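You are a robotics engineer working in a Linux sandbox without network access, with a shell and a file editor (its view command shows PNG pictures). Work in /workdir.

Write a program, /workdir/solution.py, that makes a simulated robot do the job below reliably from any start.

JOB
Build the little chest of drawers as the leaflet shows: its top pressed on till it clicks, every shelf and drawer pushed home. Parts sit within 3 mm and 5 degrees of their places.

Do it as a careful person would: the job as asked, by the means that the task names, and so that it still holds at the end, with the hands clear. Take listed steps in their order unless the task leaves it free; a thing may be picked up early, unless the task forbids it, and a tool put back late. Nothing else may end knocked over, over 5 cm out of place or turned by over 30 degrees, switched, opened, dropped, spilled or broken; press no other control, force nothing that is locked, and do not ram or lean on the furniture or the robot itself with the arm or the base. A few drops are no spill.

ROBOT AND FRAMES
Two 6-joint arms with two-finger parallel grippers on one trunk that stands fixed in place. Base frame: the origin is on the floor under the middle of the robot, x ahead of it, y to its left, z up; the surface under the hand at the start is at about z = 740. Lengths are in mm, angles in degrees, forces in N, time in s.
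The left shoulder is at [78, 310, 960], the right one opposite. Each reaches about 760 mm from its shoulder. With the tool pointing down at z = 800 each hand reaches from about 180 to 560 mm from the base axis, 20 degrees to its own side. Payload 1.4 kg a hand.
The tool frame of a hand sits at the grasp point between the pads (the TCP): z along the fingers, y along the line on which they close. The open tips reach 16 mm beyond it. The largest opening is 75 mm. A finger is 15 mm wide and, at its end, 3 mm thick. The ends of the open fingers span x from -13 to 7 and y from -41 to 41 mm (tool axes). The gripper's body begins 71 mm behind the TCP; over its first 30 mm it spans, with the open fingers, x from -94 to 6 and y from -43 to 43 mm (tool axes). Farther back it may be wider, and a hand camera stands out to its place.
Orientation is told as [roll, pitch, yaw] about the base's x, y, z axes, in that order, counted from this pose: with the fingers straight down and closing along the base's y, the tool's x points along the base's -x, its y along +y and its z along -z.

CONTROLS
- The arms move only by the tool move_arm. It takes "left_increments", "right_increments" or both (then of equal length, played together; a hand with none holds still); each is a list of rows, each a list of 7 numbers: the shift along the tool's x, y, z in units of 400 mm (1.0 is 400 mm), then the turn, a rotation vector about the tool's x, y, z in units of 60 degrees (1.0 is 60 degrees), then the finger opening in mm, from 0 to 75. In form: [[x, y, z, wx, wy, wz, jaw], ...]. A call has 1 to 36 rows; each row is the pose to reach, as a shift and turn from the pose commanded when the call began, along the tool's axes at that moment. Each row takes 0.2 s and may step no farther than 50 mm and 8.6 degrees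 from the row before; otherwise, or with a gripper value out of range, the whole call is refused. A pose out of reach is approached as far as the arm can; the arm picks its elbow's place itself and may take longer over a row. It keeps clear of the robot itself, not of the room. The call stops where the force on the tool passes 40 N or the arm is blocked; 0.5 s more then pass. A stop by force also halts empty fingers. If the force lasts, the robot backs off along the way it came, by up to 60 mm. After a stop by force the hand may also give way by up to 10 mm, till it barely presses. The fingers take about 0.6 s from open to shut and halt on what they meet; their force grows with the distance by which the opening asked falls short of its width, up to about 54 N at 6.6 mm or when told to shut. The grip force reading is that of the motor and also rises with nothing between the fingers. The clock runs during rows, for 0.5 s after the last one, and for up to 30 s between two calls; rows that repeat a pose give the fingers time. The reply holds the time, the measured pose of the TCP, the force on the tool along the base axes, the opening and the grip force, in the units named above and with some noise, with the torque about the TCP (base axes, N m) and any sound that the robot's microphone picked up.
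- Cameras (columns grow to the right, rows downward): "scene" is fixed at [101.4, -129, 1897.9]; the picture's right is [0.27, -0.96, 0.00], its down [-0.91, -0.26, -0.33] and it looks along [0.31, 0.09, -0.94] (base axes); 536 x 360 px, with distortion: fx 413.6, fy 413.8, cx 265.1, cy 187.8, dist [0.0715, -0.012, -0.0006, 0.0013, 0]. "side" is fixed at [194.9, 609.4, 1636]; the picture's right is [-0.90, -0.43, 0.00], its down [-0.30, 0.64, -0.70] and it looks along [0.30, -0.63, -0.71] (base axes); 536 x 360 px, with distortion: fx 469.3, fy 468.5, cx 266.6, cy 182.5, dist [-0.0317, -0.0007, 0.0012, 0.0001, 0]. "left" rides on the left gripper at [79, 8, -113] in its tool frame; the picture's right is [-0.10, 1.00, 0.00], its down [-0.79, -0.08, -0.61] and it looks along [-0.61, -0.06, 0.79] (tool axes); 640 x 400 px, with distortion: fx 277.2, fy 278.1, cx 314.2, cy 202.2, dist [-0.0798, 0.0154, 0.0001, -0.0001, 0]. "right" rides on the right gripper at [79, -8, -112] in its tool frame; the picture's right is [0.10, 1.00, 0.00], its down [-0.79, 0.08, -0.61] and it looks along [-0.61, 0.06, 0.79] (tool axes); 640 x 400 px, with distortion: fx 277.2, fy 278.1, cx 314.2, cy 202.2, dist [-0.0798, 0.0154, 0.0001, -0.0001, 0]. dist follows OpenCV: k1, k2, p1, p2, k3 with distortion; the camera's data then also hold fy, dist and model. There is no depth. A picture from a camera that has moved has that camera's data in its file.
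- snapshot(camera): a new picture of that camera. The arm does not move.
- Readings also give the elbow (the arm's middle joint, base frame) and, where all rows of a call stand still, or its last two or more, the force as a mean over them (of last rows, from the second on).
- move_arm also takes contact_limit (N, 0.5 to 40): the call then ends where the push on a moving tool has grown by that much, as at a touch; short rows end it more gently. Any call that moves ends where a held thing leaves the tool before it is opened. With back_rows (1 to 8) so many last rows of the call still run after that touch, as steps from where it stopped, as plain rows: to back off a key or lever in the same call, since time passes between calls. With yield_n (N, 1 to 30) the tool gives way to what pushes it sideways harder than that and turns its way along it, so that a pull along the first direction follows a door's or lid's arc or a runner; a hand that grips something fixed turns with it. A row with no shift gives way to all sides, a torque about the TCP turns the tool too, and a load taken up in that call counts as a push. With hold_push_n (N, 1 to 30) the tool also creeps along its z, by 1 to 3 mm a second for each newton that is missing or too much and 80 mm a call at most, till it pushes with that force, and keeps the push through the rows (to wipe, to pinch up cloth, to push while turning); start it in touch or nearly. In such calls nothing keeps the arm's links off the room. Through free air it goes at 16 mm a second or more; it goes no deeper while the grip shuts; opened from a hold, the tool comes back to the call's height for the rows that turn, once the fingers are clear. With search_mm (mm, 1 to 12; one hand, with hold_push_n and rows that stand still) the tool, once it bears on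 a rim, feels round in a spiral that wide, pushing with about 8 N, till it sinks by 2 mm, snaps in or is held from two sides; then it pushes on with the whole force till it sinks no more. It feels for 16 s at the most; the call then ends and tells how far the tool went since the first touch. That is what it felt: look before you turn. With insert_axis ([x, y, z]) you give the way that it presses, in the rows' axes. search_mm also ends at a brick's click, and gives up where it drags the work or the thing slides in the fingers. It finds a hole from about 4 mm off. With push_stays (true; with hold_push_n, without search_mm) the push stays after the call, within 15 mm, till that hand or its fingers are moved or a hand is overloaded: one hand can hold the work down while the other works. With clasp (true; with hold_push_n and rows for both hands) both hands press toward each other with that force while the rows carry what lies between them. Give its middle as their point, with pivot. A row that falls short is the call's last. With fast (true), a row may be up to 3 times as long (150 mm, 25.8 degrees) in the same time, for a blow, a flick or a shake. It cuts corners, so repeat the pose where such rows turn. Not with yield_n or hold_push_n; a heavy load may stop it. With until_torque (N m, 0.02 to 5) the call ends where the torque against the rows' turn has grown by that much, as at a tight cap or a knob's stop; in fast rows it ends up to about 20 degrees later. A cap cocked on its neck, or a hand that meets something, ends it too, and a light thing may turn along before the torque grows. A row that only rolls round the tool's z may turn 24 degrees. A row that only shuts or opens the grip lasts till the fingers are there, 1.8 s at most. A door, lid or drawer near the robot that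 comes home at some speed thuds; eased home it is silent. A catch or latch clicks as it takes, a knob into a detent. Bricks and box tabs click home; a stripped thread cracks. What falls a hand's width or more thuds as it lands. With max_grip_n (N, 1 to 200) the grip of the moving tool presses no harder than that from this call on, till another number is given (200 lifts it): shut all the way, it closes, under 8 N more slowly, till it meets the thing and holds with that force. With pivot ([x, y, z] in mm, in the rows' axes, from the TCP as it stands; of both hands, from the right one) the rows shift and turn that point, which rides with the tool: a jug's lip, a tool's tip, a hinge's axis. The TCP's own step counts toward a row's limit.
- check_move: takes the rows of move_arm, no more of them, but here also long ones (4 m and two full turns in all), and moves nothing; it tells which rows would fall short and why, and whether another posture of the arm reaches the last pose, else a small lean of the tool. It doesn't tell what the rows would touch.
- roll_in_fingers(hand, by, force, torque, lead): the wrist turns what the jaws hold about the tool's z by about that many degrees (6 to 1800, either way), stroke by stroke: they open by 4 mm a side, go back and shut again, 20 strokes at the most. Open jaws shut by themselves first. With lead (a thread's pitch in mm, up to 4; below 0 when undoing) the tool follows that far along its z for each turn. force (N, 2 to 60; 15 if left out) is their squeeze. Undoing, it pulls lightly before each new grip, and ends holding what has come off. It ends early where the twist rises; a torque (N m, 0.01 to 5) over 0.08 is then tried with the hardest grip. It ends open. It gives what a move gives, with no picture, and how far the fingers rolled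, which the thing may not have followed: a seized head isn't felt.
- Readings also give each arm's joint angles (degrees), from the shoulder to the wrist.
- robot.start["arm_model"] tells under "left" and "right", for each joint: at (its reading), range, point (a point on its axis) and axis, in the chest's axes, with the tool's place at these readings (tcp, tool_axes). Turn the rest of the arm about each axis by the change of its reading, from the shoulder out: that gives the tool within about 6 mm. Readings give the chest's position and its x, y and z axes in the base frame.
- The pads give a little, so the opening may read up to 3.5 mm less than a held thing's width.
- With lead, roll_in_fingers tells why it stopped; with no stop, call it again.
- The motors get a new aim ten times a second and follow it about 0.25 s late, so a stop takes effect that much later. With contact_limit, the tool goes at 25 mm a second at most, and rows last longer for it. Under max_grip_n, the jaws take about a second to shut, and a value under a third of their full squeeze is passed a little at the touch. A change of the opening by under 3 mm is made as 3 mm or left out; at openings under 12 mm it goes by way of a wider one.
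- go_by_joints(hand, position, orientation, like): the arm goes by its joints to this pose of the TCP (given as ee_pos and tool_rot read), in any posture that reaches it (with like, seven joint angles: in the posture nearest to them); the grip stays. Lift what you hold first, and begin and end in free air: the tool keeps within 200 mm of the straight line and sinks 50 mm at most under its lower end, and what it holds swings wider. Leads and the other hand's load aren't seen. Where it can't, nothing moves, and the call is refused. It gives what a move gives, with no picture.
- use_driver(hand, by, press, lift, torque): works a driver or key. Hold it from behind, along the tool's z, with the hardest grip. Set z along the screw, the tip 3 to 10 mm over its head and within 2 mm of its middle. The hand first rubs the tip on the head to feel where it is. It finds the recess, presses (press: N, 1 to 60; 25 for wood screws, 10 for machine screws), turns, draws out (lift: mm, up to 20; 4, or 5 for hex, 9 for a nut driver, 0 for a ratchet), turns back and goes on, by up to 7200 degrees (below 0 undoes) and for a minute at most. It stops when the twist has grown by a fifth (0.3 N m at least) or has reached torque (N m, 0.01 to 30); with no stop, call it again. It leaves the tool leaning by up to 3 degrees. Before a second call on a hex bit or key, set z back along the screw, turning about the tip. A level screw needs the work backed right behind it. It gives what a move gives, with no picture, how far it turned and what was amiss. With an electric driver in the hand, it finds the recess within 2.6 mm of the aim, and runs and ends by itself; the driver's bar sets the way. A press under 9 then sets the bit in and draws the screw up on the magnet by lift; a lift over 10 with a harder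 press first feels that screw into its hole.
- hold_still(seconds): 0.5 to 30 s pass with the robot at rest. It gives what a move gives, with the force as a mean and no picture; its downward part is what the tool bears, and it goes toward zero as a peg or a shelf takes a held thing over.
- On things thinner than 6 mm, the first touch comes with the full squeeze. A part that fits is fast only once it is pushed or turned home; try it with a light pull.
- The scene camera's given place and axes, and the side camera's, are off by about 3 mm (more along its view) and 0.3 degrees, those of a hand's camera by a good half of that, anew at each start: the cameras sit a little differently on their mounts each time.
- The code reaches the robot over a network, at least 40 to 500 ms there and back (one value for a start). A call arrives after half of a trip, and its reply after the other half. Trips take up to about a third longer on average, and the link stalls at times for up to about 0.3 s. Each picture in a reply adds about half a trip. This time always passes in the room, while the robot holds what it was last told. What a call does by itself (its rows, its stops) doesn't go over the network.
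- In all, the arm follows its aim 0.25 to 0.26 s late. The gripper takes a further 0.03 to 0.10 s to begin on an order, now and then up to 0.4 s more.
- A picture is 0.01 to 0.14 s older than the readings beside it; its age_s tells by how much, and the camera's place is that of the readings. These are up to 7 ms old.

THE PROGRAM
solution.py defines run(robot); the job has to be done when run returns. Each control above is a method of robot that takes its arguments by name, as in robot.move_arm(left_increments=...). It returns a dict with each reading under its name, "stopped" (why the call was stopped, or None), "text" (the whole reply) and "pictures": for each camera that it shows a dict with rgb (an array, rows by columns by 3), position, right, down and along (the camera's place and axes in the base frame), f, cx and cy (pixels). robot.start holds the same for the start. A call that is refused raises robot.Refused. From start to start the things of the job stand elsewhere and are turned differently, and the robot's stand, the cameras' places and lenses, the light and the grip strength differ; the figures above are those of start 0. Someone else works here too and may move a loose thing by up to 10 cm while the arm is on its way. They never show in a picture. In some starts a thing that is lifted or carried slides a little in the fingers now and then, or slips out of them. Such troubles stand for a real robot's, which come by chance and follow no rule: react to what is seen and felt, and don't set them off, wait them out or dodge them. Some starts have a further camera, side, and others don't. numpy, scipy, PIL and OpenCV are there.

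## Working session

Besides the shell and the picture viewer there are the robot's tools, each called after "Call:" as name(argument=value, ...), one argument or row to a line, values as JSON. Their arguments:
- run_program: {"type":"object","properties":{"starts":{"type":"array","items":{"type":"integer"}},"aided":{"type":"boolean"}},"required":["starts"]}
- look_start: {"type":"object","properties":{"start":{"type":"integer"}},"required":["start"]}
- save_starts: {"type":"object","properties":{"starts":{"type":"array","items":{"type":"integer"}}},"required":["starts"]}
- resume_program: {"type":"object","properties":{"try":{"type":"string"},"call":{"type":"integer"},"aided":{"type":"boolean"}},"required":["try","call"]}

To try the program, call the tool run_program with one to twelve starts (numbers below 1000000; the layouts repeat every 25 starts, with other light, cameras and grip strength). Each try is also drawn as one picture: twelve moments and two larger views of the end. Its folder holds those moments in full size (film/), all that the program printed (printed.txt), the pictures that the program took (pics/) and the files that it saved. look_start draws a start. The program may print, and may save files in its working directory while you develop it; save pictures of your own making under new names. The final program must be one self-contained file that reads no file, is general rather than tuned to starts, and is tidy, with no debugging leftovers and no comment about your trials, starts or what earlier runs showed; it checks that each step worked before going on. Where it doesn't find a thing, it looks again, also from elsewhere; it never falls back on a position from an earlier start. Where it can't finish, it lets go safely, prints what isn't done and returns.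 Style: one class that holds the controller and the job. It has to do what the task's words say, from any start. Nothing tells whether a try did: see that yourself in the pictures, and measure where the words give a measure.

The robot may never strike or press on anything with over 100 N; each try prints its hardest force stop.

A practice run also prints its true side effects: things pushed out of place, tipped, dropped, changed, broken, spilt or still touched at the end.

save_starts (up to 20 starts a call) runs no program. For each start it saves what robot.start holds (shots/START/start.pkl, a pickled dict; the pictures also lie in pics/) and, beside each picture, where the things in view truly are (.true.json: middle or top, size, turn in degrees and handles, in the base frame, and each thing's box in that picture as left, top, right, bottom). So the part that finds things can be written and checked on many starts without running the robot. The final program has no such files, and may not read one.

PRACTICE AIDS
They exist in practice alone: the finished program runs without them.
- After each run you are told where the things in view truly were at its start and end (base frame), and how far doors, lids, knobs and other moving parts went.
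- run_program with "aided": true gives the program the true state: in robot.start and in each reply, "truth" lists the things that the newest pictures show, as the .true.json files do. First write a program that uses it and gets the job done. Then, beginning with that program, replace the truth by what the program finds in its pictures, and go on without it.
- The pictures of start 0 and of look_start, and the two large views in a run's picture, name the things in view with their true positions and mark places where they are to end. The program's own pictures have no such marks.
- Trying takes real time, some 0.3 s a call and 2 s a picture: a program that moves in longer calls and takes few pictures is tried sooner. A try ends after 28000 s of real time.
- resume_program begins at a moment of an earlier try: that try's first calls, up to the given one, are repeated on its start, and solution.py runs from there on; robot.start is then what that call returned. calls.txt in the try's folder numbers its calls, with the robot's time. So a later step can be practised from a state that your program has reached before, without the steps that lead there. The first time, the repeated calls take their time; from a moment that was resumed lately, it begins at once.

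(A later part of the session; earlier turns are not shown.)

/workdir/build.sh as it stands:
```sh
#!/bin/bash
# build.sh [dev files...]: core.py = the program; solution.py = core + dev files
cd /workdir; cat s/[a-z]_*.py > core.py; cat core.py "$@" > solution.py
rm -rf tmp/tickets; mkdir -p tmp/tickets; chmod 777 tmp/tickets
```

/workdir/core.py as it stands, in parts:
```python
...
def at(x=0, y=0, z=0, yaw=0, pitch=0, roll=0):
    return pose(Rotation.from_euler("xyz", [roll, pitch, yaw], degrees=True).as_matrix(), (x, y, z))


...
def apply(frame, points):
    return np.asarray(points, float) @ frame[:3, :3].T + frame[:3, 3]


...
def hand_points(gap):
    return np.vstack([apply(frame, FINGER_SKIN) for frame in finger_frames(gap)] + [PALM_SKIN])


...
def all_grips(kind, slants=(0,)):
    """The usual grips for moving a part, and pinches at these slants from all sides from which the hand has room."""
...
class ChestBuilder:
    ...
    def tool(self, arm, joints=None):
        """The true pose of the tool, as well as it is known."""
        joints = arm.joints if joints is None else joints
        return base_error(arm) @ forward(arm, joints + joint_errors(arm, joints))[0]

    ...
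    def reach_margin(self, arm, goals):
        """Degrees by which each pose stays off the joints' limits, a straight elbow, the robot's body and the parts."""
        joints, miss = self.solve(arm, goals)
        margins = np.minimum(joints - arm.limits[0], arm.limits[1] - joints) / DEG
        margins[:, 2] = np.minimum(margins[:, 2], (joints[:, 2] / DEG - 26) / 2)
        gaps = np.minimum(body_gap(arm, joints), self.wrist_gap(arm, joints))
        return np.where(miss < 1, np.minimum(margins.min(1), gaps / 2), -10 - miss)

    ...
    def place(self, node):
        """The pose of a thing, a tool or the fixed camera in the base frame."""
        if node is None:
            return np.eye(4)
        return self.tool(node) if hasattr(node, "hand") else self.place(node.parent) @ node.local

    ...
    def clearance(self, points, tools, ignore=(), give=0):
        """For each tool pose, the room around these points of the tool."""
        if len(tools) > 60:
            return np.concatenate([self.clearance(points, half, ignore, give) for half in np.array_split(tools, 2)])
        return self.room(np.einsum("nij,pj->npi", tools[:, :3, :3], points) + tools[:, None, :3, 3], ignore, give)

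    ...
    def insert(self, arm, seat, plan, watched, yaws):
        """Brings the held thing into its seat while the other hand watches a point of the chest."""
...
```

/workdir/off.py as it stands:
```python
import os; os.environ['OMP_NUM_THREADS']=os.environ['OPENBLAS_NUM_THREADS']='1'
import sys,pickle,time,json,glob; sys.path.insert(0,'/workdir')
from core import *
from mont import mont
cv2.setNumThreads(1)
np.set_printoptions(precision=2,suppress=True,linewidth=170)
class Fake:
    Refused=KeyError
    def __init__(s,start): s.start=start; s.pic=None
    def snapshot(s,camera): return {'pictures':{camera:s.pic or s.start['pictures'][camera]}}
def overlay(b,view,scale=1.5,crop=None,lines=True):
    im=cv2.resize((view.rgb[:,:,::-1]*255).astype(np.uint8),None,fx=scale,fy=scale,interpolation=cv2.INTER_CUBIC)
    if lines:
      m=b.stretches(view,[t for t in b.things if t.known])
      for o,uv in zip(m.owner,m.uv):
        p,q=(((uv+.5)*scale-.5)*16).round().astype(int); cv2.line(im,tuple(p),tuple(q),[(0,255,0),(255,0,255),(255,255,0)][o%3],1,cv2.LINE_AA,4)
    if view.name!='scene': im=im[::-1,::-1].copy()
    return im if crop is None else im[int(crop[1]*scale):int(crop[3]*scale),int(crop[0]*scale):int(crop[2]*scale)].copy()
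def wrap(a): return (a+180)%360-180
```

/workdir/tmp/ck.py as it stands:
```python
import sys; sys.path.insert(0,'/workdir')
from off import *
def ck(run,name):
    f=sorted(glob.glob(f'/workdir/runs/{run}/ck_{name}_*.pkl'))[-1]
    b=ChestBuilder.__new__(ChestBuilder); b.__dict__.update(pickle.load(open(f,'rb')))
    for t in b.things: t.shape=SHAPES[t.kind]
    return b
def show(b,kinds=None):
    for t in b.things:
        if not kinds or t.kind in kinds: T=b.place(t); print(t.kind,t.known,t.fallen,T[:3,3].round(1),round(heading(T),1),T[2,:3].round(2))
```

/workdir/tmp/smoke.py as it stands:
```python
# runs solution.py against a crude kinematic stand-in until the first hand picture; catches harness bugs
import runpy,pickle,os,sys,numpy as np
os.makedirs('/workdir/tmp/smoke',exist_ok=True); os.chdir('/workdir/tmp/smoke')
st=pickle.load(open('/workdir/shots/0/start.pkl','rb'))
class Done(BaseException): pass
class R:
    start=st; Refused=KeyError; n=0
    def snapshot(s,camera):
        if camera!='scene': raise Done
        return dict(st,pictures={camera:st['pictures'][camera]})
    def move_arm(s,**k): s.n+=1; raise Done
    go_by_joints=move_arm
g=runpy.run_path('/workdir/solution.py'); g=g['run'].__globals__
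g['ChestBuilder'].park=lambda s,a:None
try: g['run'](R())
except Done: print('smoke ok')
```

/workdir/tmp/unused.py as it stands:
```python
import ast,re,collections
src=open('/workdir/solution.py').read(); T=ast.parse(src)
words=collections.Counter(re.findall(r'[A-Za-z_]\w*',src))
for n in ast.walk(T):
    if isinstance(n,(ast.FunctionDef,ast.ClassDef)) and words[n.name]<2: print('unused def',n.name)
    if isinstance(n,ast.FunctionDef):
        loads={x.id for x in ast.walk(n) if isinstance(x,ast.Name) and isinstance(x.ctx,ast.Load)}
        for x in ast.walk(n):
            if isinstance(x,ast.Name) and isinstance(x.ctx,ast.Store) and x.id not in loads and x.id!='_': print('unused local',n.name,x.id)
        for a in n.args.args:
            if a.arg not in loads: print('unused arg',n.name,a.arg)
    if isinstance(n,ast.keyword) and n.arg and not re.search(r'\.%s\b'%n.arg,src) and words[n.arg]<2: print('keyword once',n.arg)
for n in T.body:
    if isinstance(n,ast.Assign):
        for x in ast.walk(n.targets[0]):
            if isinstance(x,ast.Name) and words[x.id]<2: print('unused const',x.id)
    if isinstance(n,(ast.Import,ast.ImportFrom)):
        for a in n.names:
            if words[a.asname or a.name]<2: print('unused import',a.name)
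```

```bash
cd /workdir && cat > tmp/w10.py <<'EOF'
import sys; sys.path.insert(0,'/workdir/tmp')
from ck import *
b=ck('052_start2293','end'); t=b.uprights[0]; show(b,('right side','plinth','top','board')); F=b.place(t); print(F.round(2)); print('arms',[b.tool(a)[:3,3].round() for a in b.arms])
G=all_grips(t.kind)
for arm in b.arms:
    rows=[]
    for g in G:
        T=F@g.tool
        if T[2,2]<-.3:
            P=hand_points(g.opening); r=b.reach_margin(arm,[T,T@at(z=-45)]).min()
            rows.append((g.width,g.tool[:3,3].round().tolist(),T[:3,2].round(2).tolist(),T[:3,0].round(1).tolist(),round(r,1),b.clearance(P,np.array([T,T@at(z=-45)]),[t],5).round(1).tolist(),b.clearance(P,np.array([T]),[x for x in b.things if x is not b.top],40).round(1).tolist(),round(apply(T,P)[:,2].min(),1)))
    print(arm.hand,len(rows))
    for r in sorted(rows,key=lambda r:-min(r[4],*r[5]))[:10]: print(r)
EOF
python tmp/w10.py
```

```text
board True False [409.3 -47.8 749. ] -0.2 [-0. -0.  1.]
plinth True False [493.5 -59.7 749. ] -45.0 [ 0. -0.  1.]
top True False [319.6 138.4 764.2] -90.3 [-0. -0.  1.]
right side True False [498.3  75.8 755.7] -9.2 [ 0. -1. -0.]
[[  0.99   0.     0.16 498.33]
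 [ -0.16  -0.     0.99  75.85]
 [  0.    -1.    -0.   755.7 ]
 [  0.     0.     0.     1.  ]]
arms [array([ 169.,  458., 1009.]), array([ 167., -455., 1008.])]
left 8
(64, [-0.0, -10.0, -11.0], [0.0, -0.0, -1.0], [0.2, 1.0, -0.0], np.float64(-5.9), [3.3, 22.0], [34.0], np.float64(749.7))
(64, [-0.0, -10.0, 141.0], [0.0, -0.0, -1.0], [-0.2, -1.0, 0.0], np.float64(-4.7), [-6.0, -5.6], [40.0], np.float64(749.3))
(64, [-0.0, -10.0, -14.0], [0.04, 0.25, -0.97], [0.2, 1.0, 0.3], np.float64(-41.7), [-2.6, 18.6], [35.3], np.float64(747.8))
(64, [-0.0, -9.0, -16.0], [0.08, 0.49, -0.87], [0.1, 0.9, 0.5], np.float64(-65.9), [-9.6, 12.8], [32.2], np.float64(746.5))
(64, [-0.0, -5.0, 150.0], [-0.14, -0.86, -0.5], [-0.1, -0.5, 0.9], np.float64(-84.4), [-29.8, -7.4], [5.2], np.float64(705.2))
(64, [-0.0, -7.0, -18.0], [0.11, 0.7, -0.71], [0.1, 0.7, 0.7], np.float64(-99.5), [-10.5, -7.2], [28.7], np.float64(734.0))
(64, [-0.0, -5.0, -20.0], [0.14, 0.85, -0.5], [-0.1, -0.5, -0.9], np.float64(-110.9), [-9.3, -8.9], [26.4], np.float64(726.4))
(64, [-0.0, -5.0, -20.0], [0.14, 0.85, -0.5], [0.1, 0.5, 0.9], np.float64(-140.8), [-29.0, -10.2], [6.0], np.float64(706.0))
right 8
(64, [-0.0, -5.0, -20.0], [0.14, 0.85, -0.5], [-0.1, -0.5, -0.9], np.float64(20.0), [-9.3, -8.9], [26.4], np.float64(726.4))
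(64, [-0.0, -9.0, -16.0], [0.08, 0.49, -0.87], [0.1, 0.9, 0.5], np.float64(-64.8), [-9.6, 12.8], [32.2], np.float64(746.5))
(64, [-0.0, -10.0, -14.0], [0.04, 0.25, -0.97], [0.2, 1.0, 0.3], np.float64(-65.4), [-2.6, 18.6], [35.3], np.float64(747.8))
(64, [-0.0, -10.0, -11.0], [0.0, -0.0, -1.0], [0.2, 1.0, -0.0], np.float64(-73.9), [3.3, 22.0], [34.0], np.float64(749.7))
(64, [-0.0, -7.0, -18.0], [0.11, 0.7, -0.71], [0.1, 0.7, 0.7], np.float64(-75.2), [-10.5, -7.2], [28.7], np.float64(734.0))
(64, [-0.0, -5.0, -20.0], [0.14, 0.85, -0.5], [0.1, 0.5, 0.9], np.float64(-103.0), [-29.0, -10.2], [6.0], np.float64(706.0))
(64, [-0.0, -10.0, 141.0], [0.0, -0.0, -1.0], [-0.2, -1.0, 0.0], np.float64(-195.6), [-6.0, -5.6], [40.0], np.float64(749.3))
(64, [-0.0, -5.0, 150.0], [-0.14, -0.86, -0.5], [-0.1, -0.5, 0.9], np.float64(-324.4), [-29.8, -7.4], [5.2], np.float64(705.2))
```

```bash
cd /workdir && ./build.sh && diff -r s s_052 && python tmp/smoke.py && python tmp/unused.py | grep -v -E "keyword once|self$"; awk 'length>120' solution.py | wc -l; grep -n -E "print\(|pickle|open\(|truth|import |^class " solution.py; grep -n -i -E "trial|start [0-9]|earlier run|debug|TODO" solution.py; python -m pyflakes solution.py 2>/dev/null; wc -l solution.py; md5sum solution.py
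```

```text
smoke ok
unused def __init__
0
7:from functools import cache
8:from itertools import product
9:from types import SimpleNamespace
11:import cv2
12:import numpy as np
13:from scipy.ndimage import gaussian_filter1d
14:from scipy.sparse.csgraph import dijkstra
15:from scipy.spatial import ConvexHull
16:from scipy.spatial.transform import Rotation
721:class ChestBuilder:
2264:                print(f"While backing off, {trouble}.")
2289:                print(f"While trying to {name}, {trouble}.")
2308:                print(f"Not done: {name}, and all that follows.")
2314:                print(f"While clearing the {arm.hand} hand, {trouble}.")
2319 solution.py
cc0eb69dc8472491f41e87eca4658ae9  solution.py
```

Call:
run_program(
  starts=[2300,2301,2302,2303,2304,2305,2306,2307,2308,2309,2310,2311],
)

```text
start 2300: the program ran to its end; ended at 2003 s after 823 calls; force stops 0; side effects: none; picture: runs/053_start2300/film.png
truly, at the start (base frame, mm): chest side middle [556.0, 228.0, 833.0], turned -90.0 degrees; chest divider middle [550.0, 184.0, 833.0], turned -90.0 degrees; chest side middle [556.0, 140.0, 833.0], turned -90.0 degrees; chest back panel middle [550.0, 267.0, 820.0], turned 0.0 degrees; chest shelf middle [375.0, 250.0, 761.0], turned -90.0 degrees; chest shelf middle [375.0, 164.0, 761.0], turned -90.0 degrees; chest shelf middle [375.0, 78.0, 761.0], turned -90.0 degrees; chest shelf middle [375.0, -8.0, 761.0], turned -90.0 degrees; blue screw drawer middle [439.0, -551.0, 768.0], turned 160.0 degrees; blue screw drawer middle [542.0, -310.0, 768.0], turned -90.0 degrees; yellow screw drawer middle [381.0, -281.0, 768.0], turned -16.0 degrees; yellow screw drawer middle [552.0, -557.0, 768.0], turned -156.0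 degrees; red screw drawer middle [543.0, -395.0, 768.0], turned -90.0 degrees; red screw drawer middle [383.0, -395.0, 768.0], turned -90.0 degrees; chest top middle [545.0, 27.0, 771.0], turned 0.0 degrees; hinge box middle [360.0, -785.0, 748.0], turned -6.0 degrees
truly, at the end (base frame, mm): chest side middle [589.0, -66.0, 835.0], turned -132.0 degrees; chest divider middle [540.0, -111.0, 835.0], turned -132.0 degrees; chest side middle [500.0, -164.0, 835.0], turned -132.0 degrees; chest back panel middle [586.0, -152.0, 838.0], turned -132.0 degrees; chest shelf middle [562.0, -88.0, 861.0], turned -132.0 degrees; chest shelf middle [519.0, -136.0, 861.0], turned -132.0 degrees; chest shelf middle [562.0, -87.0, 815.0], turned -132.0 degrees; chest shelf middle [519.0, -136.0, 815.0], turned -132.0 degrees; blue screw drawer middle [558.0, -82.0, 792.0], turned -132.0 degrees; blue screw drawer middle [513.0, -132.0, 792.0], turned -132.0 degrees; yellow screw drawer middle [557.0, -82.0, 837.0], turned -132.0 degrees; yellow screw drawer middle [513.0, -132.0, 837.0], turned -132.0 degrees; red screw drawer middle [513.0, -132.0, 883.0], turned -132.0 degrees; red screw drawer middle [558.0, -82.0, 883.0], turned -132.0 degrees; chest top middle [540.0, -110.0, 926.0], turned 48.0 degrees
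While trying to stand the right side, the right side has slid in the fingers.

start 2301: the program ran to its end; ended at 1668 s after 782 calls; force stops 0; side effects: none; picture: runs/053_start2301/film.png
truly, at the start (base frame, mm): chest side middle [556.0, 278.0, 833.0], turned -90.0 degrees; chest divider middle [550.0, 234.0, 833.0], turned -90.0 degrees; chest side middle [556.0, 190.0, 833.0], turned -90.0 degrees; chest back panel middle [550.0, 317.0, 820.0], turned 0.0 degrees; chest shelf middle [375.0, 300.0, 761.0], turned -90.0 degrees; chest shelf middle [375.0, 214.0, 761.0], turned -90.0 degrees; chest shelf middle [375.0, 128.0, 761.0], turned -90.0 degrees; chest shelf middle [375.0, 42.0, 761.0], turned -90.0 degrees; blue screw drawer middle [304.0, -359.0, 768.0], turned 165.0 degrees; blue screw drawer middle [542.0, -260.0, 768.0], turned -90.0 degrees; yellow screw drawer middle [373.0, -141.0, 768.0], turned -104.0 degrees; yellow screw drawer middle [523.0, -501.0, 768.0], turned 157.0 degrees; red screw drawer middle [568.0, -357.0, 768.0], turned -75.0 degrees; red screw drawer middle [407.0, -281.0, 768.0], turned 175.0 degrees; chest top middle [545.0, 77.0, 771.0], turned 0.0 degrees; hinge box middle [360.0, -735.0, 748.0], turned -6.0 degrees
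truly, at the end (base frame, mm): chest side middle [584.0, -10.0, 835.0], turned -135.0 degrees; chest divider middle [533.0, -53.0, 835.0], turned -135.0 degrees; chest side middle [491.0, -104.0, 835.0], turned -135.0 degrees; chest back panel middle [578.0, -96.0, 838.0], turned -135.0 degrees; chest shelf middle [557.0, -30.0, 861.0], turned -135.0 degrees; chest shelf middle [510.0, -77.0, 861.0], turned -135.0 degrees; chest shelf middle [557.0, -30.0, 815.0], turned -135.0 degrees; chest shelf middle [511.0, -77.0, 815.0], turned -135.0 degrees; blue screw drawer middle [506.0, -72.0, 792.0], turned -135.0 degrees; blue screw drawer middle [552.0, -25.0, 792.0], turned -135.0 degrees; yellow screw drawer middle [506.0, -72.0, 837.0], turned -135.0 degrees; yellow screw drawer middle [552.0, -25.0, 837.0], turned -135.0 degrees; red screw drawer middle [552.0, -25.0, 883.0], turned -135.0 degrees; red screw drawer middle [505.0, -72.0, 883.0], turned -135.0 degrees; chest top middle [533.0, -52.0, 926.0], turned 46.0 degrees; hinge box middle [360.0, -735.0, 748.0], turned -6.0 degrees
While trying to lay the top aside, the top is not where it was.

start 2302: the program ran to its end; ended at 1716 s after 829 calls; force stops 0; side effects: none; picture: runs/053_start2302/film.png
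truly, at the start (base frame, mm): chest side middle [556.0, 178.0, 833.0], turned -90.0 degrees; chest divider middle [550.0, 134.0, 833.0], turned -90.0 degrees; chest side middle [556.0, 90.0, 833.0], turned -90.0 degrees; chest back panel middle [550.0, 217.0, 820.0], turned 0.0 degrees; chest shelf middle [375.0, 200.0, 761.0], turned -90.0 degrees; chest shelf middle [375.0, 114.0, 761.0], turned -90.0 degrees; chest shelf middle [375.0, 28.0, 761.0], turned -90.0 degrees; chest shelf middle [375.0, -58.0, 761.0], turned -90.0 degrees; blue screw drawer middle [316.0, -536.0, 768.0], turned 164.0 degrees; blue screw drawer middle [542.0, -360.0, 768.0], turned -90.0 degrees; yellow screw drawer middle [382.0, -360.0, 768.0], turned -90.0 degrees; yellow screw drawer middle [545.0, -560.0, 768.0], turned 149.0 degrees; red screw drawer middle [543.0, -445.0, 768.0], turned -90.0 degrees; red screw drawer middle [340.0, -206.0, 768.0], turned 12.0 degrees; chest top middle [545.0, -23.0, 771.0], turned 0.0 degrees; chest parts board middle [465.0, -200.0, 755.0], turned -90.0 degrees
truly, at the end (base frame, mm): chest side middle [594.0, -118.0, 835.0], turned -129.0 degrees; chest divider middle [547.0, -165.0, 835.0], turned -130.0 degrees; chest side middle [510.0, -219.0, 835.0], turned -130.0 degrees; chest shelf middle [569.0, -140.0, 861.0], turned -130.0 degrees; chest shelf middle [527.0, -191.0, 861.0], turned -130.0 degrees; chest shelf middle [569.0, -140.0, 815.0], turned -130.0 degrees; chest shelf middle [527.0, -191.0, 815.0], turned -130.0 degrees; blue screw drawer middle [563.0, -136.0, 792.0], turned -130.0 degrees; blue screw drawer middle [521.0, -187.0, 792.0], turned -130.0 degrees; yellow screw drawer middle [563.0, -136.0, 837.0],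 turned -130.0 degrees; yellow screw drawer middle [521.0, -187.0, 837.0], turned -130.0 degrees; red screw drawer middle [521.0, -187.0, 883.0], turned -130.0 degrees; red screw drawer middle [563.0, -136.0, 883.0], turned -130.0 degrees; chest top middle [547.0, -165.0, 926.0], turned 51.0 degrees
While trying to slide a blue drawer in, the drawer is not where it was.

start 2303: the program ran to its end; ended at 1814 s after 812 calls; force stops 0; side effects: none; picture: runs/053_start2303/film.png
truly, at the start (base frame, mm): chest side middle [556.0, 278.0, 833.0], turned -90.0 degrees; chest divider middle [550.0, 234.0, 833.0], turned -90.0 degrees; chest side middle [556.0, 190.0, 833.0], turned -90.0 degrees; chest back panel middle [550.0, 317.0, 820.0], turned 0.0 degrees; chest shelf middle [375.0, 300.0, 761.0], turned -90.0 degrees; chest shelf middle [375.0, 214.0, 761.0], turned -90.0 degrees; chest shelf middle [375.0, 128.0, 761.0], turned -90.0 degrees; chest shelf middle [375.0, 42.0, 761.0], turned -90.0 degrees; blue screw drawer middle [383.0, -430.0, 768.0], turned -90.0 degrees; blue screw drawer middle [590.0, -281.0, 768.0], turned 108.0 degrees; yellow screw drawer middle [349.0, -501.0, 768.0], turned 91.0 degrees; yellow screw drawer middle [514.0, -478.0, 768.0], turned 174.0 degrees; red screw drawer middle [343.0, -217.0, 768.0], turned 179.0 degrees; red screw drawer middle [629.0, -458.0, 768.0], turned -87.0 degrees; chest top middle [545.0, 77.0, 771.0], turned 0.0 degrees; hinge box middle [360.0, -735.0, 748.0], turned -6.0 degrees
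truly, at the end (base frame, mm): chest side middle [586.0, -13.0, 835.0], turned -135.0 degrees; chest divider middle [535.0, -56.0, 835.0], turned -135.0 degrees; chest side middle [493.0, -107.0, 835.0], turned -135.0 degrees; chest back panel middle [579.0, -100.0, 838.0], turned -135.0 degrees; chest shelf middle [559.0, -33.0, 861.0], turned -135.0 degrees; chest shelf middle [513.0, -80.0, 861.0], turned -135.0 degrees; chest shelf middle [558.0, -33.0, 815.0], turned -135.0 degrees; chest shelf middle [513.0, -80.0, 815.0], turned -135.0 degrees; blue screw drawer middle [508.0, -75.0, 792.0], turned -135.0 degrees; blue screw drawer middle [554.0, -28.0, 792.0], turned -135.0 degrees; yellow screw drawer middle [554.0, -28.0, 837.0], turned -135.0 degrees; yellow screw drawer middle [508.0, -75.0, 837.0], turned -135.0 degrees; red screw drawer middle [508.0, -75.0, 883.0], turned -135.0 degrees; red screw drawer middle [555.0, -28.0, 883.0], turned -135.0 degrees; chest top middle [535.0, -55.0, 926.0], turned 45.0 degrees; hinge box middle [360.0, -735.0, 748.0], turned -6.0 degrees

start 2304: the program ran to its end; ended at 2044 s after 861 calls; force stops 0; side effects: none; picture: runs/053_start2304/film.png
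truly, at the start (base frame, mm): chest side middle [556.0, 178.0, 833.0], turned -90.0 degrees; chest divider middle [550.0, 134.0, 833.0], turned -90.0 degrees; chest side middle [556.0, 90.0, 833.0], turned -90.0 degrees; chest back panel middle [550.0, 217.0, 820.0], turned 0.0 degrees; chest shelf middle [375.0, 200.0, 761.0], turned -90.0 degrees; chest shelf middle [375.0, 114.0, 761.0], turned -90.0 degrees; chest shelf middle [375.0, 28.0, 761.0], turned -90.0 degrees; chest shelf middle [375.0, -58.0, 761.0], turned -90.0 degrees; blue screw drawer middle [374.0, -317.0, 768.0], turned 43.0 degrees; blue screw drawer middle [542.0, -360.0, 768.0], turned -90.0 degrees; yellow screw drawer middle [336.0, -173.0, 768.0], turned 73.0 degrees; yellow screw drawer middle [582.0, -555.0, 768.0], turned -179.0 degrees; red screw drawer middle [543.0, -445.0, 768.0], turned -90.0 degrees; red screw drawer middle [383.0, -445.0, 768.0], turned -90.0 degrees; chest top middle [545.0, -23.0, 771.0], turned 0.0 degrees; chest parts board middle [465.0, -200.0, 755.0], turned -90.0 degrees
truly, at the end (base frame, mm): chest side middle [586.0, -115.0, 835.0], turned -134.0 degrees; chest divider middle [535.0, -159.0, 835.0], turned -134.0 degrees; chest side middle [494.0, -210.0, 835.0], turned -134.0 degrees; chest back panel middle [581.0, -202.0, 838.0], turned -134.0 degrees; chest shelf middle [559.0, -136.0, 861.0], turned -134.0 degrees; chest shelf middle [514.0, -183.0, 861.0], turned -134.0 degrees; chest shelf middle [559.0, -136.0, 815.0], turned -134.0 degrees; chest shelf middle [513.0, -183.0, 815.0], turned -134.0 degrees; blue screw drawer middle [508.0, -178.0, 792.0], turned -134.0 degrees; blue screw drawer middle [554.0, -130.0, 792.0], turned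 -134.0 degrees; yellow screw drawer middle [554.0, -130.0, 837.0], turned -134.0 degrees; yellow screw drawer middle [508.0, -179.0, 837.0], turned -134.0 degrees; red screw drawer middle [554.0, -131.0, 883.0], turned -134.0 degrees; red screw drawer middle [508.0, -178.0, 883.0], turned -134.0 degrees; chest top middle [535.0, -158.0, 926.0], turned 46.0 degrees
While trying to slide a blue drawer in, the drawer is not where it was.

start 2305: the program ran to its end; ended at 1846 s after 821 calls; force stops 0; side effects: none; picture: runs/053_start2305/film.png
truly, at the start (base frame, mm): chest side middle [556.0, 278.0, 833.0], turned -90.0 degrees; chest divider middle [550.0, 234.0, 833.0], turned -90.0 degrees; chest side middle [556.0, 190.0, 833.0], turned -90.0 degrees; chest back panel middle [550.0, 317.0, 820.0], turned 0.0 degrees; chest shelf middle [375.0, 300.0, 761.0], turned -90.0 degrees; chest shelf middle [375.0, 214.0, 761.0], turned -90.0 degrees; chest shelf middle [375.0, 128.0, 761.0], turned -90.0 degrees; chest shelf middle [375.0, 42.0, 761.0], turned -90.0 degrees; blue screw drawer middle [343.0, -469.0, 768.0], turned -49.0 degrees; blue screw drawer middle [453.0, -264.0, 768.0], turned 86.0 degrees; yellow screw drawer middle [388.0, -147.0, 768.0], turned 149.0 degrees; yellow screw drawer middle [534.0, -492.0, 768.0], turned 152.0 degrees; red screw drawer middle [543.0, -345.0, 768.0], turned -90.0 degrees; red screw drawer middle [383.0, -345.0, 768.0], turned -90.0 degrees; chest top middle [545.0, 77.0, 771.0], turned 0.0 degrees; chest parts board middle [465.0, -100.0, 755.0], turned -90.0 degrees
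truly, at the end (base frame, mm): chest side middle [588.0, -38.0, 835.0], turned -140.0 degrees; chest divider middle [534.0, -76.0, 835.0], turned -140.0 degrees; chest side middle [487.0, -123.0, 835.0], turned -140.0 degrees; chest back panel middle [574.0, -123.0, 838.0], turned -140.0 degrees; chest shelf middle [560.0, -55.0, 861.0], turned -140.0 degrees; chest shelf middle [510.0, -98.0, 861.0], turned -140.0 degrees; chest shelf middle [559.0, -56.0, 815.0], turned -140.0 degrees; chest shelf middle [509.0, -98.0, 815.0], turned -140.0 degrees; blue screw drawer middle [505.0, -92.0, 792.0], turned -140.0 degrees; blue screw drawer middle [555.0, -49.0, 792.0], turned -140.0 degrees; yellow screw drawer middle [505.0, -92.0, 837.0], turned -140.0 degrees; yellow screw drawer middle [555.0, -50.0, 837.0], turned -139.0 degrees; red screw drawer middle [555.0, -50.0, 883.0], turned -140.0 degrees; red screw drawer middle [505.0, -92.0, 883.0], turned -140.0 degrees; chest top middle [533.0, -75.0, 926.0], turned 40.0 degrees; hinge box middle [360.0, -735.0, 748.0], turned -6.0 degrees

start 2306: the program ran to its end; ended at 2057 s after 929 calls; force stops 0; side effects: none; picture: runs/053_start2306/film.png
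truly, at the start (base frame, mm): chest side middle [556.0, 278.0, 833.0], turned -90.0 degrees; chest divider middle [550.0, 234.0, 833.0], turned -90.0 degrees; chest side middle [556.0, 190.0, 833.0], turned -90.0 degrees; chest back panel middle [550.0, 317.0, 820.0], turned 0.0 degrees; chest shelf middle [375.0, 300.0, 761.0], turned -90.0 degrees; chest shelf middle [375.0, 214.0, 761.0], turned -90.0 degrees; chest shelf middle [375.0, 128.0, 761.0], turned -90.0 degrees; chest shelf middle [375.0, 42.0, 761.0], turned -90.0 degrees; blue screw drawer middle [373.0, -495.0, 768.0], turned -66.0 degrees; blue screw drawer middle [542.0, -260.0, 768.0], turned -90.0 degrees; yellow screw drawer middle [371.0, -150.0, 768.0], turned -80.0 degrees; yellow screw drawer middle [578.0, -454.0, 768.0], turned 125.0 degrees; red screw drawer middle [543.0, -345.0, 768.0], turned -90.0 degrees; red screw drawer middle [390.0, -302.0, 768.0], turned 50.0 degrees; chest top middle [545.0, 77.0, 771.0], turned 0.0 degrees; hinge box middle [360.0, -735.0, 748.0], turned -6.0 degrees
truly, at the end (base frame, mm): chest side middle [588.0, -38.0, 835.0], turned -140.0 degrees; chest divider middle [533.0, -75.0, 835.0], turned -140.0 degrees; chest side middle [487.0, -122.0, 835.0], turned -140.0 degrees; chest back panel middle [573.0, -123.0, 838.0], turned -140.0 degrees; chest shelf middle [560.0, -55.0, 861.0], turned -140.0 degrees; chest shelf middle [509.0, -97.0, 861.0], turned -140.0 degrees; chest shelf middle [560.0, -55.0, 815.0], turned -140.0 degrees; chest shelf middle [509.0, -97.0, 815.0], turned -140.0 degrees; blue screw drawer middle [505.0, -92.0, 792.0], turned -140.0 degrees; blue screw drawer middle [555.0, -50.0, 792.0], turned -140.0 degrees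; yellow screw drawer middle [505.0, -91.0, 837.0], turned -140.0 degrees; yellow screw drawer middle [555.0, -50.0, 837.0], turned -140.0 degrees; red screw drawer middle [556.0, -50.0, 883.0], turned -140.0 degrees; red screw drawer middle [505.0, -92.0, 883.0], turned -140.0 degrees; chest top middle [533.0, -75.0, 926.0], turned 40.0 degrees; hinge box middle [360.0, -735.0, 748.0], turned -6.0 degrees
While trying to stand the left side, something holds the left arm up.
While trying to stand the left side, something holds the left arm up.
While trying to stand the left side, the right arm was stopped.
While trying to stand the left side, the left side has slid in the fingers.
While trying to stand the left side, the right arm was stopped.
While trying to slide a wood shelf in, the shelf slipped.
While trying to slide a red drawer in, the drawer slipped.

start 2307: the program ran to its end; ended at 1823 s after 867 calls; force stops 0; side effects: none; picture: runs/053_start2307/film.png
truly, at the start (base frame, mm): chest side middle [506.0, 328.0, 833.0], turned -90.0 degrees; chest divider middle [500.0, 284.0, 833.0], turned -90.0 degrees; chest side middle [506.0, 240.0, 833.0], turned -90.0 degrees; chest back panel middle [500.0, 367.0, 820.0], turned 0.0 degrees; chest shelf middle [325.0, 350.0, 761.0], turned -90.0 degrees; chest shelf middle [325.0, 264.0, 761.0], turned -90.0 degrees; chest shelf middle [325.0, 178.0, 761.0], turned -90.0 degrees; chest shelf middle [325.0, 92.0, 761.0], turned -90.0 degrees; blue screw drawer middle [296.0, -428.0, 768.0], turned 61.0 degrees; blue screw drawer middle [493.0, -210.0, 768.0], turned -90.0 degrees; yellow screw drawer middle [298.0, -200.0, 768.0], turned 58.0 degrees; yellow screw drawer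 middle [496.0, -458.0, 768.0], turned -142.0 degrees; red screw drawer middle [494.0, -345.0, 768.0], turned -90.0 degrees; red screw drawer middle [333.0, -295.0, 768.0], turned -90.0 degrees; chest top middle [523.0, 114.0, 771.0], turned -178.0 degrees; hinge box middle [310.0, -685.0, 748.0], turned -6.0 degrees
truly, at the end (base frame, mm): chest side middle [556.0, -27.0, 835.0], turned -138.0 degrees; chest divider middle [503.0, -66.0, 835.0], turned -139.0 degrees; chest side middle [458.0, -114.0, 835.0], turned -139.0 degrees; chest back panel middle [545.0, -112.0, 838.0], turned -138.0 degrees; chest shelf middle [528.0, -45.0, 861.0], turned -139.0 degrees; chest shelf middle [479.0, -89.0, 861.0], turned -138.0 degrees; chest shelf middle [528.0, -45.0, 815.0], turned -139.0 degrees; chest shelf middle [479.0, -89.0, 815.0], turned -139.0 degrees; blue screw drawer middle [475.0, -83.0, 792.0], turned -138.0 degrees; blue screw drawer middle [524.0, -39.0, 792.0], turned -138.0 degrees; yellow screw drawer middle [524.0, -40.0, 837.0], turned -138.0 degrees; yellow screw drawer middle [475.0, -83.0, 837.0], turned -138.0 degrees; red screw drawer middle [524.0, -40.0, 883.0], turned -138.0 degrees; red screw drawer middle [475.0, -83.0, 883.0], turned -138.0 degrees; chest top middle [503.0, -66.0, 926.0], turned -139.0 degrees; hinge box middle [310.0, -685.0, 748.0], turned -6.0 degrees

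start 2308: the program ran to its end; ended at 1603 s after 787 calls; force stops 0; side effects: none; picture: runs/053_start2308/film.png
truly, at the start (base frame, mm): chest side middle [556.0, 178.0, 833.0], turned -90.0 degrees; chest divider middle [550.0, 134.0, 833.0], turned -90.0 degrees; chest side middle [556.0, 90.0, 833.0], turned -90.0 degrees; chest back panel middle [550.0, 217.0, 820.0], turned 0.0 degrees; chest shelf middle [375.0, 200.0, 761.0], turned -90.0 degrees; chest shelf middle [375.0, 114.0, 761.0], turned -90.0 degrees; chest shelf middle [375.0, 28.0, 761.0], turned -90.0 degrees; chest shelf middle [375.0, -58.0, 761.0], turned -90.0 degrees; blue screw drawer middle [339.0, -333.0, 768.0], turned -72.0 degrees; blue screw drawer middle [542.0, -360.0, 768.0], turned -90.0 degrees; yellow screw drawer middle [336.0, -178.0, 768.0], turned -94.0 degrees; yellow screw drawer middle [520.0, -602.0, 768.0], turned -147.0 degrees; red screw drawer middle [378.0, -615.0, 768.0], turned -73.0 degrees; red screw drawer middle [383.0, -445.0, 768.0], turned -90.0 degrees; chest top middle [545.0, -23.0, 771.0], turned 0.0 degrees; chest parts board middle [465.0, -200.0, 755.0], turned -90.0 degrees
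truly, at the end (base frame, mm): chest side middle [578.0, -106.0, 835.0], turned -130.0 degrees; chest divider middle [531.0, -153.0, 835.0], turned -130.0 degrees; chest side middle [493.0, -207.0, 835.0], turned -130.0 degrees; chest back panel middle [579.0, -193.0, 838.0], turned -130.0 degrees; chest shelf middle [553.0, -128.0, 861.0], turned -130.0 degrees; chest shelf middle [510.0, -178.0, 861.0], turned -130.0 degrees; chest shelf middle [553.0, -128.0, 815.0], turned -130.0 degrees; chest shelf middle [511.0, -178.0, 815.0], turned -130.0 degrees; blue screw drawer middle [505.0, -175.0, 792.0], turned -130.0 degrees; blue screw drawer middle [548.0, -124.0, 792.0], turned -130.0 degrees; yellow screw drawer middle [548.0, -123.0, 837.0], turned -130.0 degrees; yellow screw drawer middle [505.0, -175.0, 837.0], turned -130.0 degrees; red screw drawer middle [548.0, -124.0, 883.0], turned -130.0 degrees; red screw drawer middle [505.0, -175.0, 883.0], turned -130.0 degrees; chest top middle [531.0, -153.0, 926.0], turned 50.0 degrees

start 2309: the program ran to its end; ended at 1949 s after 865 calls; force stops 0; side effects: none; picture: runs/053_start2309/film.png
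truly, at the start (base frame, mm): chest side middle [506.0, 278.0, 833.0], turned -90.0 degrees; chest divider middle [500.0, 234.0, 833.0], turned -90.0 degrees; chest side middle [506.0, 190.0, 833.0], turned -90.0 degrees; chest back panel middle [500.0, 317.0, 820.0], turned 0.0 degrees; chest shelf middle [325.0, 300.0, 761.0], turned -90.0 degrees; chest shelf middle [325.0, 214.0, 761.0], turned -90.0 degrees; chest shelf middle [325.0, 128.0, 761.0], turned -90.0 degrees; chest shelf middle [325.0, 42.0, 761.0], turned -90.0 degrees; blue screw drawer middle [299.0, -419.0, 768.0], turned 93.0 degrees; blue screw drawer middle [492.0, -260.0, 768.0], turned -90.0 degrees; yellow screw drawer middle [324.0, -179.0, 768.0], turned 42.0 degrees; yellow screw drawer middle [384.0, -530.0, 768.0], turned -47.0 degrees; red screw drawer middle [493.0, -345.0, 768.0], turned -90.0 degrees; red screw drawer middle [322.0, -336.0, 768.0], turned 93.0 degrees; chest top middle [495.0, 77.0, 771.0], turned 0.0 degrees; chest plinth middle [480.0, -110.0, 761.0], turned -90.0 degrees
truly, at the end (base frame, mm): chest side middle [536.0, -46.0, 835.0], turned -134.0 degrees; chest divider middle [486.0, -90.0, 835.0], turned -134.0 degrees; chest side middle [444.0, -141.0, 835.0], turned -134.0 degrees; chest back panel middle [530.0, -133.0, 838.0], turned -134.0 degrees; chest shelf middle [510.0, -67.0, 861.0], turned -134.0 degrees; chest shelf middle [463.0, -114.0, 861.0], turned -134.0 degrees; chest shelf middle [510.0, -66.0, 815.0], turned -134.0 degrees; chest shelf middle [463.0, -114.0, 815.0], turned -134.0 degrees; blue screw drawer middle [505.0, -61.0, 792.0], turned -134.0 degrees; blue screw drawer middle [458.0, -109.0, 792.0], turned -134.0 degrees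; yellow screw drawer middle [458.0, -109.0, 837.0], turned -134.0 degrees; yellow screw drawer middle [505.0, -61.0, 837.0], turned -134.0 degrees; red screw drawer middle [458.0, -109.0, 883.0], turned -134.0 degrees; red screw drawer middle [505.0, -61.0, 883.0], turned -134.0 degrees; chest top middle [486.0, -89.0, 926.0], turned 46.0 degrees; hinge box middle [310.0, -735.0, 748.0], turned -6.0 degrees
While trying to slide a red drawer in, the drawer slipped.

start 2310: the program ran to its end; ended at 1977 s after 847 calls; force stops 0; side effects: none; picture: runs/053_start2310/film.png
truly, at the start (base frame, mm): chest side middle [506.0, 328.0, 833.0], turned -90.0 degrees; chest divider middle [500.0, 284.0, 833.0], turned -90.0 degrees; chest side middle [506.0, 240.0, 833.0], turned -90.0 degrees; chest back panel middle [500.0, 367.0, 820.0], turned 0.0 degrees; chest shelf middle [325.0, 350.0, 761.0], turned -90.0 degrees; chest shelf middle [325.0, 264.0, 761.0], turned -90.0 degrees; chest shelf middle [325.0, 178.0, 761.0], turned -90.0 degrees; chest shelf middle [325.0, 92.0, 761.0], turned -90.0 degrees; blue screw drawer middle [344.0, -460.0, 768.0], turned 33.0 degrees; blue screw drawer middle [492.0, -210.0, 768.0], turned -90.0 degrees; yellow screw drawer middle [319.0, -163.0, 768.0], turned 17.0 degrees; yellow screw drawer middle [564.0, -418.0, 768.0], turned -41.0 degrees; red screw drawer middle [493.0, -295.0, 768.0], turned -90.0 degrees; red screw drawer middle [323.0, -295.0, 768.0], turned -102.0 degrees; chest top middle [495.0, 127.0, 771.0], turned 0.0 degrees; chest plinth middle [480.0, -60.0, 761.0], turned -90.0 degrees
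truly, at the end (base frame, mm): chest side middle [553.0, -18.0, 835.0], turned -130.0 degrees; chest divider middle [506.0, -65.0, 835.0], turned -130.0 degrees; chest side middle [468.0, -119.0, 835.0], turned -130.0 degrees; chest back panel middle [554.0, -105.0, 838.0], turned -130.0 degrees; chest shelf middle [528.0, -40.0, 861.0], turned -130.0 degrees; chest shelf middle [486.0, -90.0, 861.0], turned -130.0 degrees; chest shelf middle [528.0, -41.0, 815.0], turned -130.0 degrees; chest shelf middle [486.0, -90.0, 815.0], turned -130.0 degrees; blue screw drawer middle [523.0, -35.0, 792.0], turned -130.0 degrees; blue screw drawer middle [480.0, -87.0, 792.0], turned -130.0 degrees; yellow screw drawer middle [523.0, -36.0, 837.0], turned -130.0 degrees; yellow screw drawer middle [480.0, -87.0, 837.0], turned -130.0 degrees; red screw drawer middle [523.0, -35.0, 883.0], turned -130.0 degrees; red screw drawer middle [480.0, -87.0, 883.0], turned -130.0 degrees; chest top middle [506.0, -64.0, 926.0], turned 50.0 degrees; hinge box middle [310.0, -685.0, 748.0], turned -6.0 degrees

start 2311: the program ran to its end; ended at 1930 s after 878 calls; force stops 0; side effects: none; picture: runs/053_start2311/film.png
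truly, at the start (base frame, mm): chest side middle [556.0, 278.0, 833.0], turned -90.0 degrees; chest divider middle [550.0, 234.0, 833.0], turned -90.0 degrees; chest side middle [556.0, 190.0, 833.0], turned -90.0 degrees; chest back panel middle [550.0, 317.0, 820.0], turned 0.0 degrees; chest shelf middle [375.0, 300.0, 761.0], turned -90.0 degrees; chest shelf middle [375.0, 214.0, 761.0], turned -90.0 degrees; chest shelf middle [375.0, 128.0, 761.0], turned -90.0 degrees; chest shelf middle [375.0, 42.0, 761.0], turned -90.0 degrees; blue screw drawer middle [364.0, -351.0, 768.0], turned 71.0 degrees; blue screw drawer middle [542.0, -260.0, 768.0], turned -90.0 degrees; yellow screw drawer middle [371.0, -157.0, 768.0], turned 37.0 degrees; yellow screw drawer middle [515.0, -454.0, 768.0], turned -153.0 degrees; red screw drawer middle [543.0, -345.0, 768.0], turned -90.0 degrees; red screw drawer middle [352.0, -512.0, 768.0], turned 93.0 degrees; chest top middle [545.0, 77.0, 771.0], turned 0.0 degrees; chest parts board middle [465.0, -100.0, 755.0], turned -90.0 degrees
truly, at the end (base frame, mm): chest side middle [585.0, -23.0, 835.0], turned -133.0 degrees; chest divider middle [536.0, -68.0, 835.0], turned -133.0 degrees; chest side middle [495.0, -120.0, 835.0], turned -133.0 degrees; chest back panel middle [582.0, -110.0, 838.0], turned -133.0 degrees; chest shelf middle [559.0, -44.0, 861.0], turned -133.0 degrees; chest shelf middle [514.0, -92.0, 861.0], turned -132.0 degrees; chest shelf middle [559.0, -44.0, 815.0], turned -133.0 degrees; chest shelf middle [514.0, -92.0, 815.0], turned -133.0 degrees; blue screw drawer middle [554.0, -39.0, 792.0], turned -133.0 degrees; blue screw drawer middle [509.0, -87.0, 792.0], turned -133.0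 degrees; yellow screw drawer middle [509.0, -87.0, 837.0], turned -133.0 degrees; yellow screw drawer middle [554.0, -39.0, 837.0], turned -133.0 degrees; red screw drawer middle [510.0, -88.0, 883.0], turned -133.0 degrees; red screw drawer middle [554.0, -39.0, 883.0], turned -133.0 degrees; chest top middle [535.0, -67.0, 926.0], turned 48.0 degrees; hinge box middle [360.0, -735.0, 748.0], turned -6.0 degrees
While trying to slide a blue drawer in, the drawer is not where it was.
```

```bash
cd /workdir; cat tmp/end2.py | head -30; ls runs/053_start2302 runs/053_start2302/film; grep -n -i -E "stopped|blocked|heard" runs/053_start2306/calls.txt | cut -c1-220 | head -20; sed -n 1,3p runs/053_start2306/calls.txt | cut -c1-200
```

```text
import sys; sys.path.insert(0,'/workdir')
from view import *
out={}
for d in sorted(glob.glob('runs/02[6-9]_start*')+glob.glob('runs/03*_start*')):
    try: R=[s for s in states(os.path.basename(d)) if s['truth']][-2:]
    except Exception: continue
    T={(t['name'],tuple(t['centre'])):t for s in R for t in s['truth']}.values()
    if sum('drawer' in t['name'] and t['centre'][2]>785 for t in T)<6: continue
    top=[t for t in T if t['name']=='chest top']
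    h=np.mean([t['yaw'] for t in T if t['name'] in('chest side','chest shelf','chest divider')])+90; F=at(*top[0]['centre'][:2],749,h)
    for t in T:
        k=t['name'].split()[-1]; p=apply(inv(F),t['centre'])
        if abs(p[0])<90 and abs(p[1])<90: out.setdefault(k,[]).append(np.r_[p[0],abs(p[1]),t['size']])
for k,v in out.items(): v=np.array(v); print(k,len(v),'mean',v.mean(0),'sd',v.std(0)[:2],'min',v.min(0)[:2],'max',v.max(0)[:2])
runs/053_start2302:
calls.txt
film
film.png
pics
printed.txt
solution.py

runs/053_start2302/film:
00_0s.png
01_61s.png
02_110s.png
03_182s.png
04_286s.png
05_396s.png
06_623s.png
07_813s.png
08_1007s.png
09_1247s.png
10_1464s.png
11_1716s.png
1 0.8 s go_by_joints
2 2.6 s move_arm
3 3.4 s go_by_joints
```

View /workdir/runs/053_start2302/film.png

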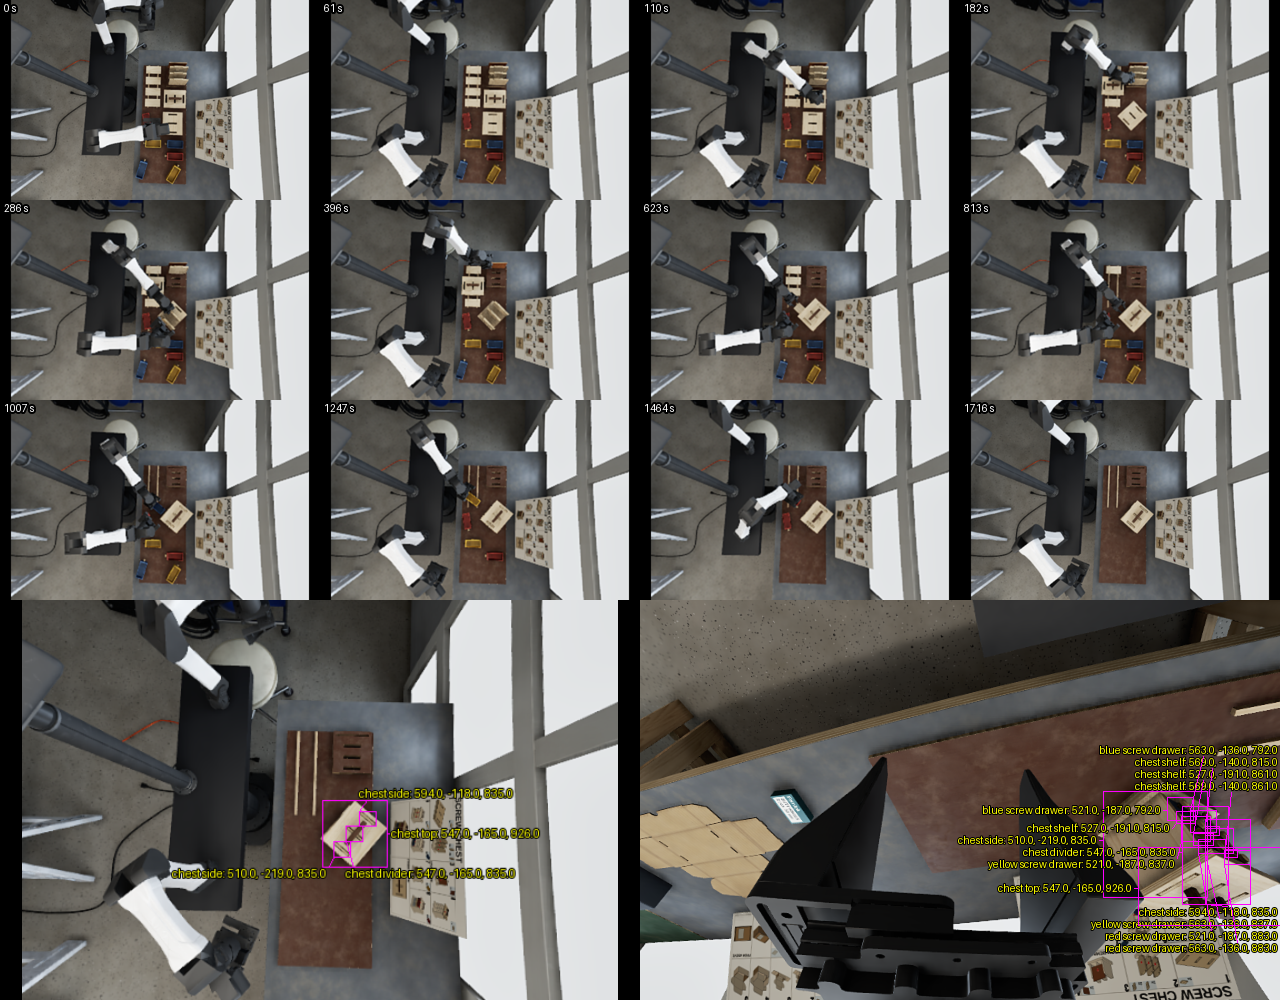

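```bash
cd /workdir && awk '$2>430 && $2<560 && /snapshot/' runs/053_start2302/calls.txt | awk '{printf "%s:%s ",$1,$2}'; echo; ls runs/053_start2302/pics | grep png | sort -n | tr '\n' ' ' | cut -c1-1500; echo; ls runs/053_start2306/pics | grep png | sort -n | tr '\n' ' ' | cut -c1-1500; ls runs/053_start2306/film
```

```text
203:433.2 206:444.2 208:449.7 210:453.3 211:453.5 214:466.6 215:466.8 217:474.3 218:474.5 222:478.9 223:479.1 226:490.3 228:494.1 234:509.2 236:514.7 238:518.4 239:518.6 242:524.6 243:524.8 246:530.6 247:530.8 249:536.9 250:537.1 260:559.6 261:559.9 
000_left.png 000_right.png 000_scene.png 000_side.png 006_scene.png 009_left.png 012_left.png 014_left.png 017_left.png 020_left.png 023_left.png 025_left.png 029_right.png 032_right.png 035_right.png 037_right.png 040_right.png 042_right.png 045_right.png 049_left.png 051_left.png 059_left.png 066_left.png 070_right.png 073_right.png 084_right.png 088_left.png 090_left.png 096_left.png 099_right.png 101_left.png 102_right.png 106_left.png 107_right.png 110_left.png 111_right.png 115_left.png 116_right.png 118_left.png 119_right.png 122_left.png 123_right.png 127_left.png 128_right.png 132_left.png 134_left.png 141_left.png 143_right.png 145_left.png 146_right.png 150_left.png 151_right.png 153_left.png 154_right.png 157_left.png 158_right.png 162_left.png 163_right.png 166_left.png 169_left.png 174_left.png 176_right.png 179_left.png 180_right.png 183_left.png 184_right.png 187_left.png 188_right.png 191_left.png 192_right.png 195_left.png 196_right.png 200_left.png 201_right.png 204_left.png 205_right.png 207_left.png 208_right.png 210_left.png 211_right.png 216_left.png 217_right.png 220_left.png 222_left.png 229_right.png 232_right.png 234_right.png 239_left.png 243_right.png 245_left.png 247_right.png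 248_left.png 251_right.png 252_left.png 255_right.png 256_left.png 260_right.png 261_left.png 264_right.png 266_right.png 273_right.png 275_left.png 277_right.png 278_left.png 281_right.png 282_left.png 286_right.png 287_left.png 289_right.png 290_left.png 301_right.png 302

000_left.png 000_right.png 000_scene.png 000_side.png 006_scene.png 009_left.png 011_left.png 014_left.png 016_left.png 019_left.png 021_left.png 024_left.png 028_right.png 031_right.png 034_right.png 036_right.png 039_right.png 041_right.png 044_right.png 048_left.png 050_left.png 057_left.png 064_left.png 068_right.png 071_right.png 080_right.png 084_left.png 087_left.png 093_left.png 095_right.png 098_left.png 099_right.png 101_left.png 102_right.png 105_left.png 106_right.png 108_left.png 109_right.png 113_left.png 114_right.png 118_left.png 120_left.png 126_left.png 128_right.png 131_left.png 132_right.png 135_left.png 136_right.png 139_left.png 140_right.png 144_left.png 145_right.png 147_left.png 148_right.png 151_left.png 152_right.png 156_left.png 157_right.png 161_left.png 163_left.png 169_left.png 171_right.png 176_left.png 178_right.png 184_right.png 187_right.png 189_right.png 198_left.png 200_right.png 210_right.png 212_right.png 214_right.png 221_left.png 225_left.png 228_left.png 230_left.png 235_right.png 239_left.png 241_right.png 243_left.png 244_right.png 247_left.png 248_right.png 250_left.png 251_right.png 254_left.png 255_right.png 257_left.png 258_right.png 262_left.png 263_right.png 266_left.png 268_left.png 275_right.png 277_right.png 279_right.png 285_left.png 288_right.png 290_left.png 292_right.png 293_left.png 297_right.png 298_left.png 300_right.png 301_left.png 304_right.png 305_left.png 308_right.png 309_left.png 311_right.png 312_left.png 317
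00_0s.png
01_62s.png
02_124s.png
03_209s.png
04_330s.png
05_519s.png
06_716s.png
07_905s.png
08_1127s.png
09_1390s.png
10_1714s.png
11_2057s.png
```

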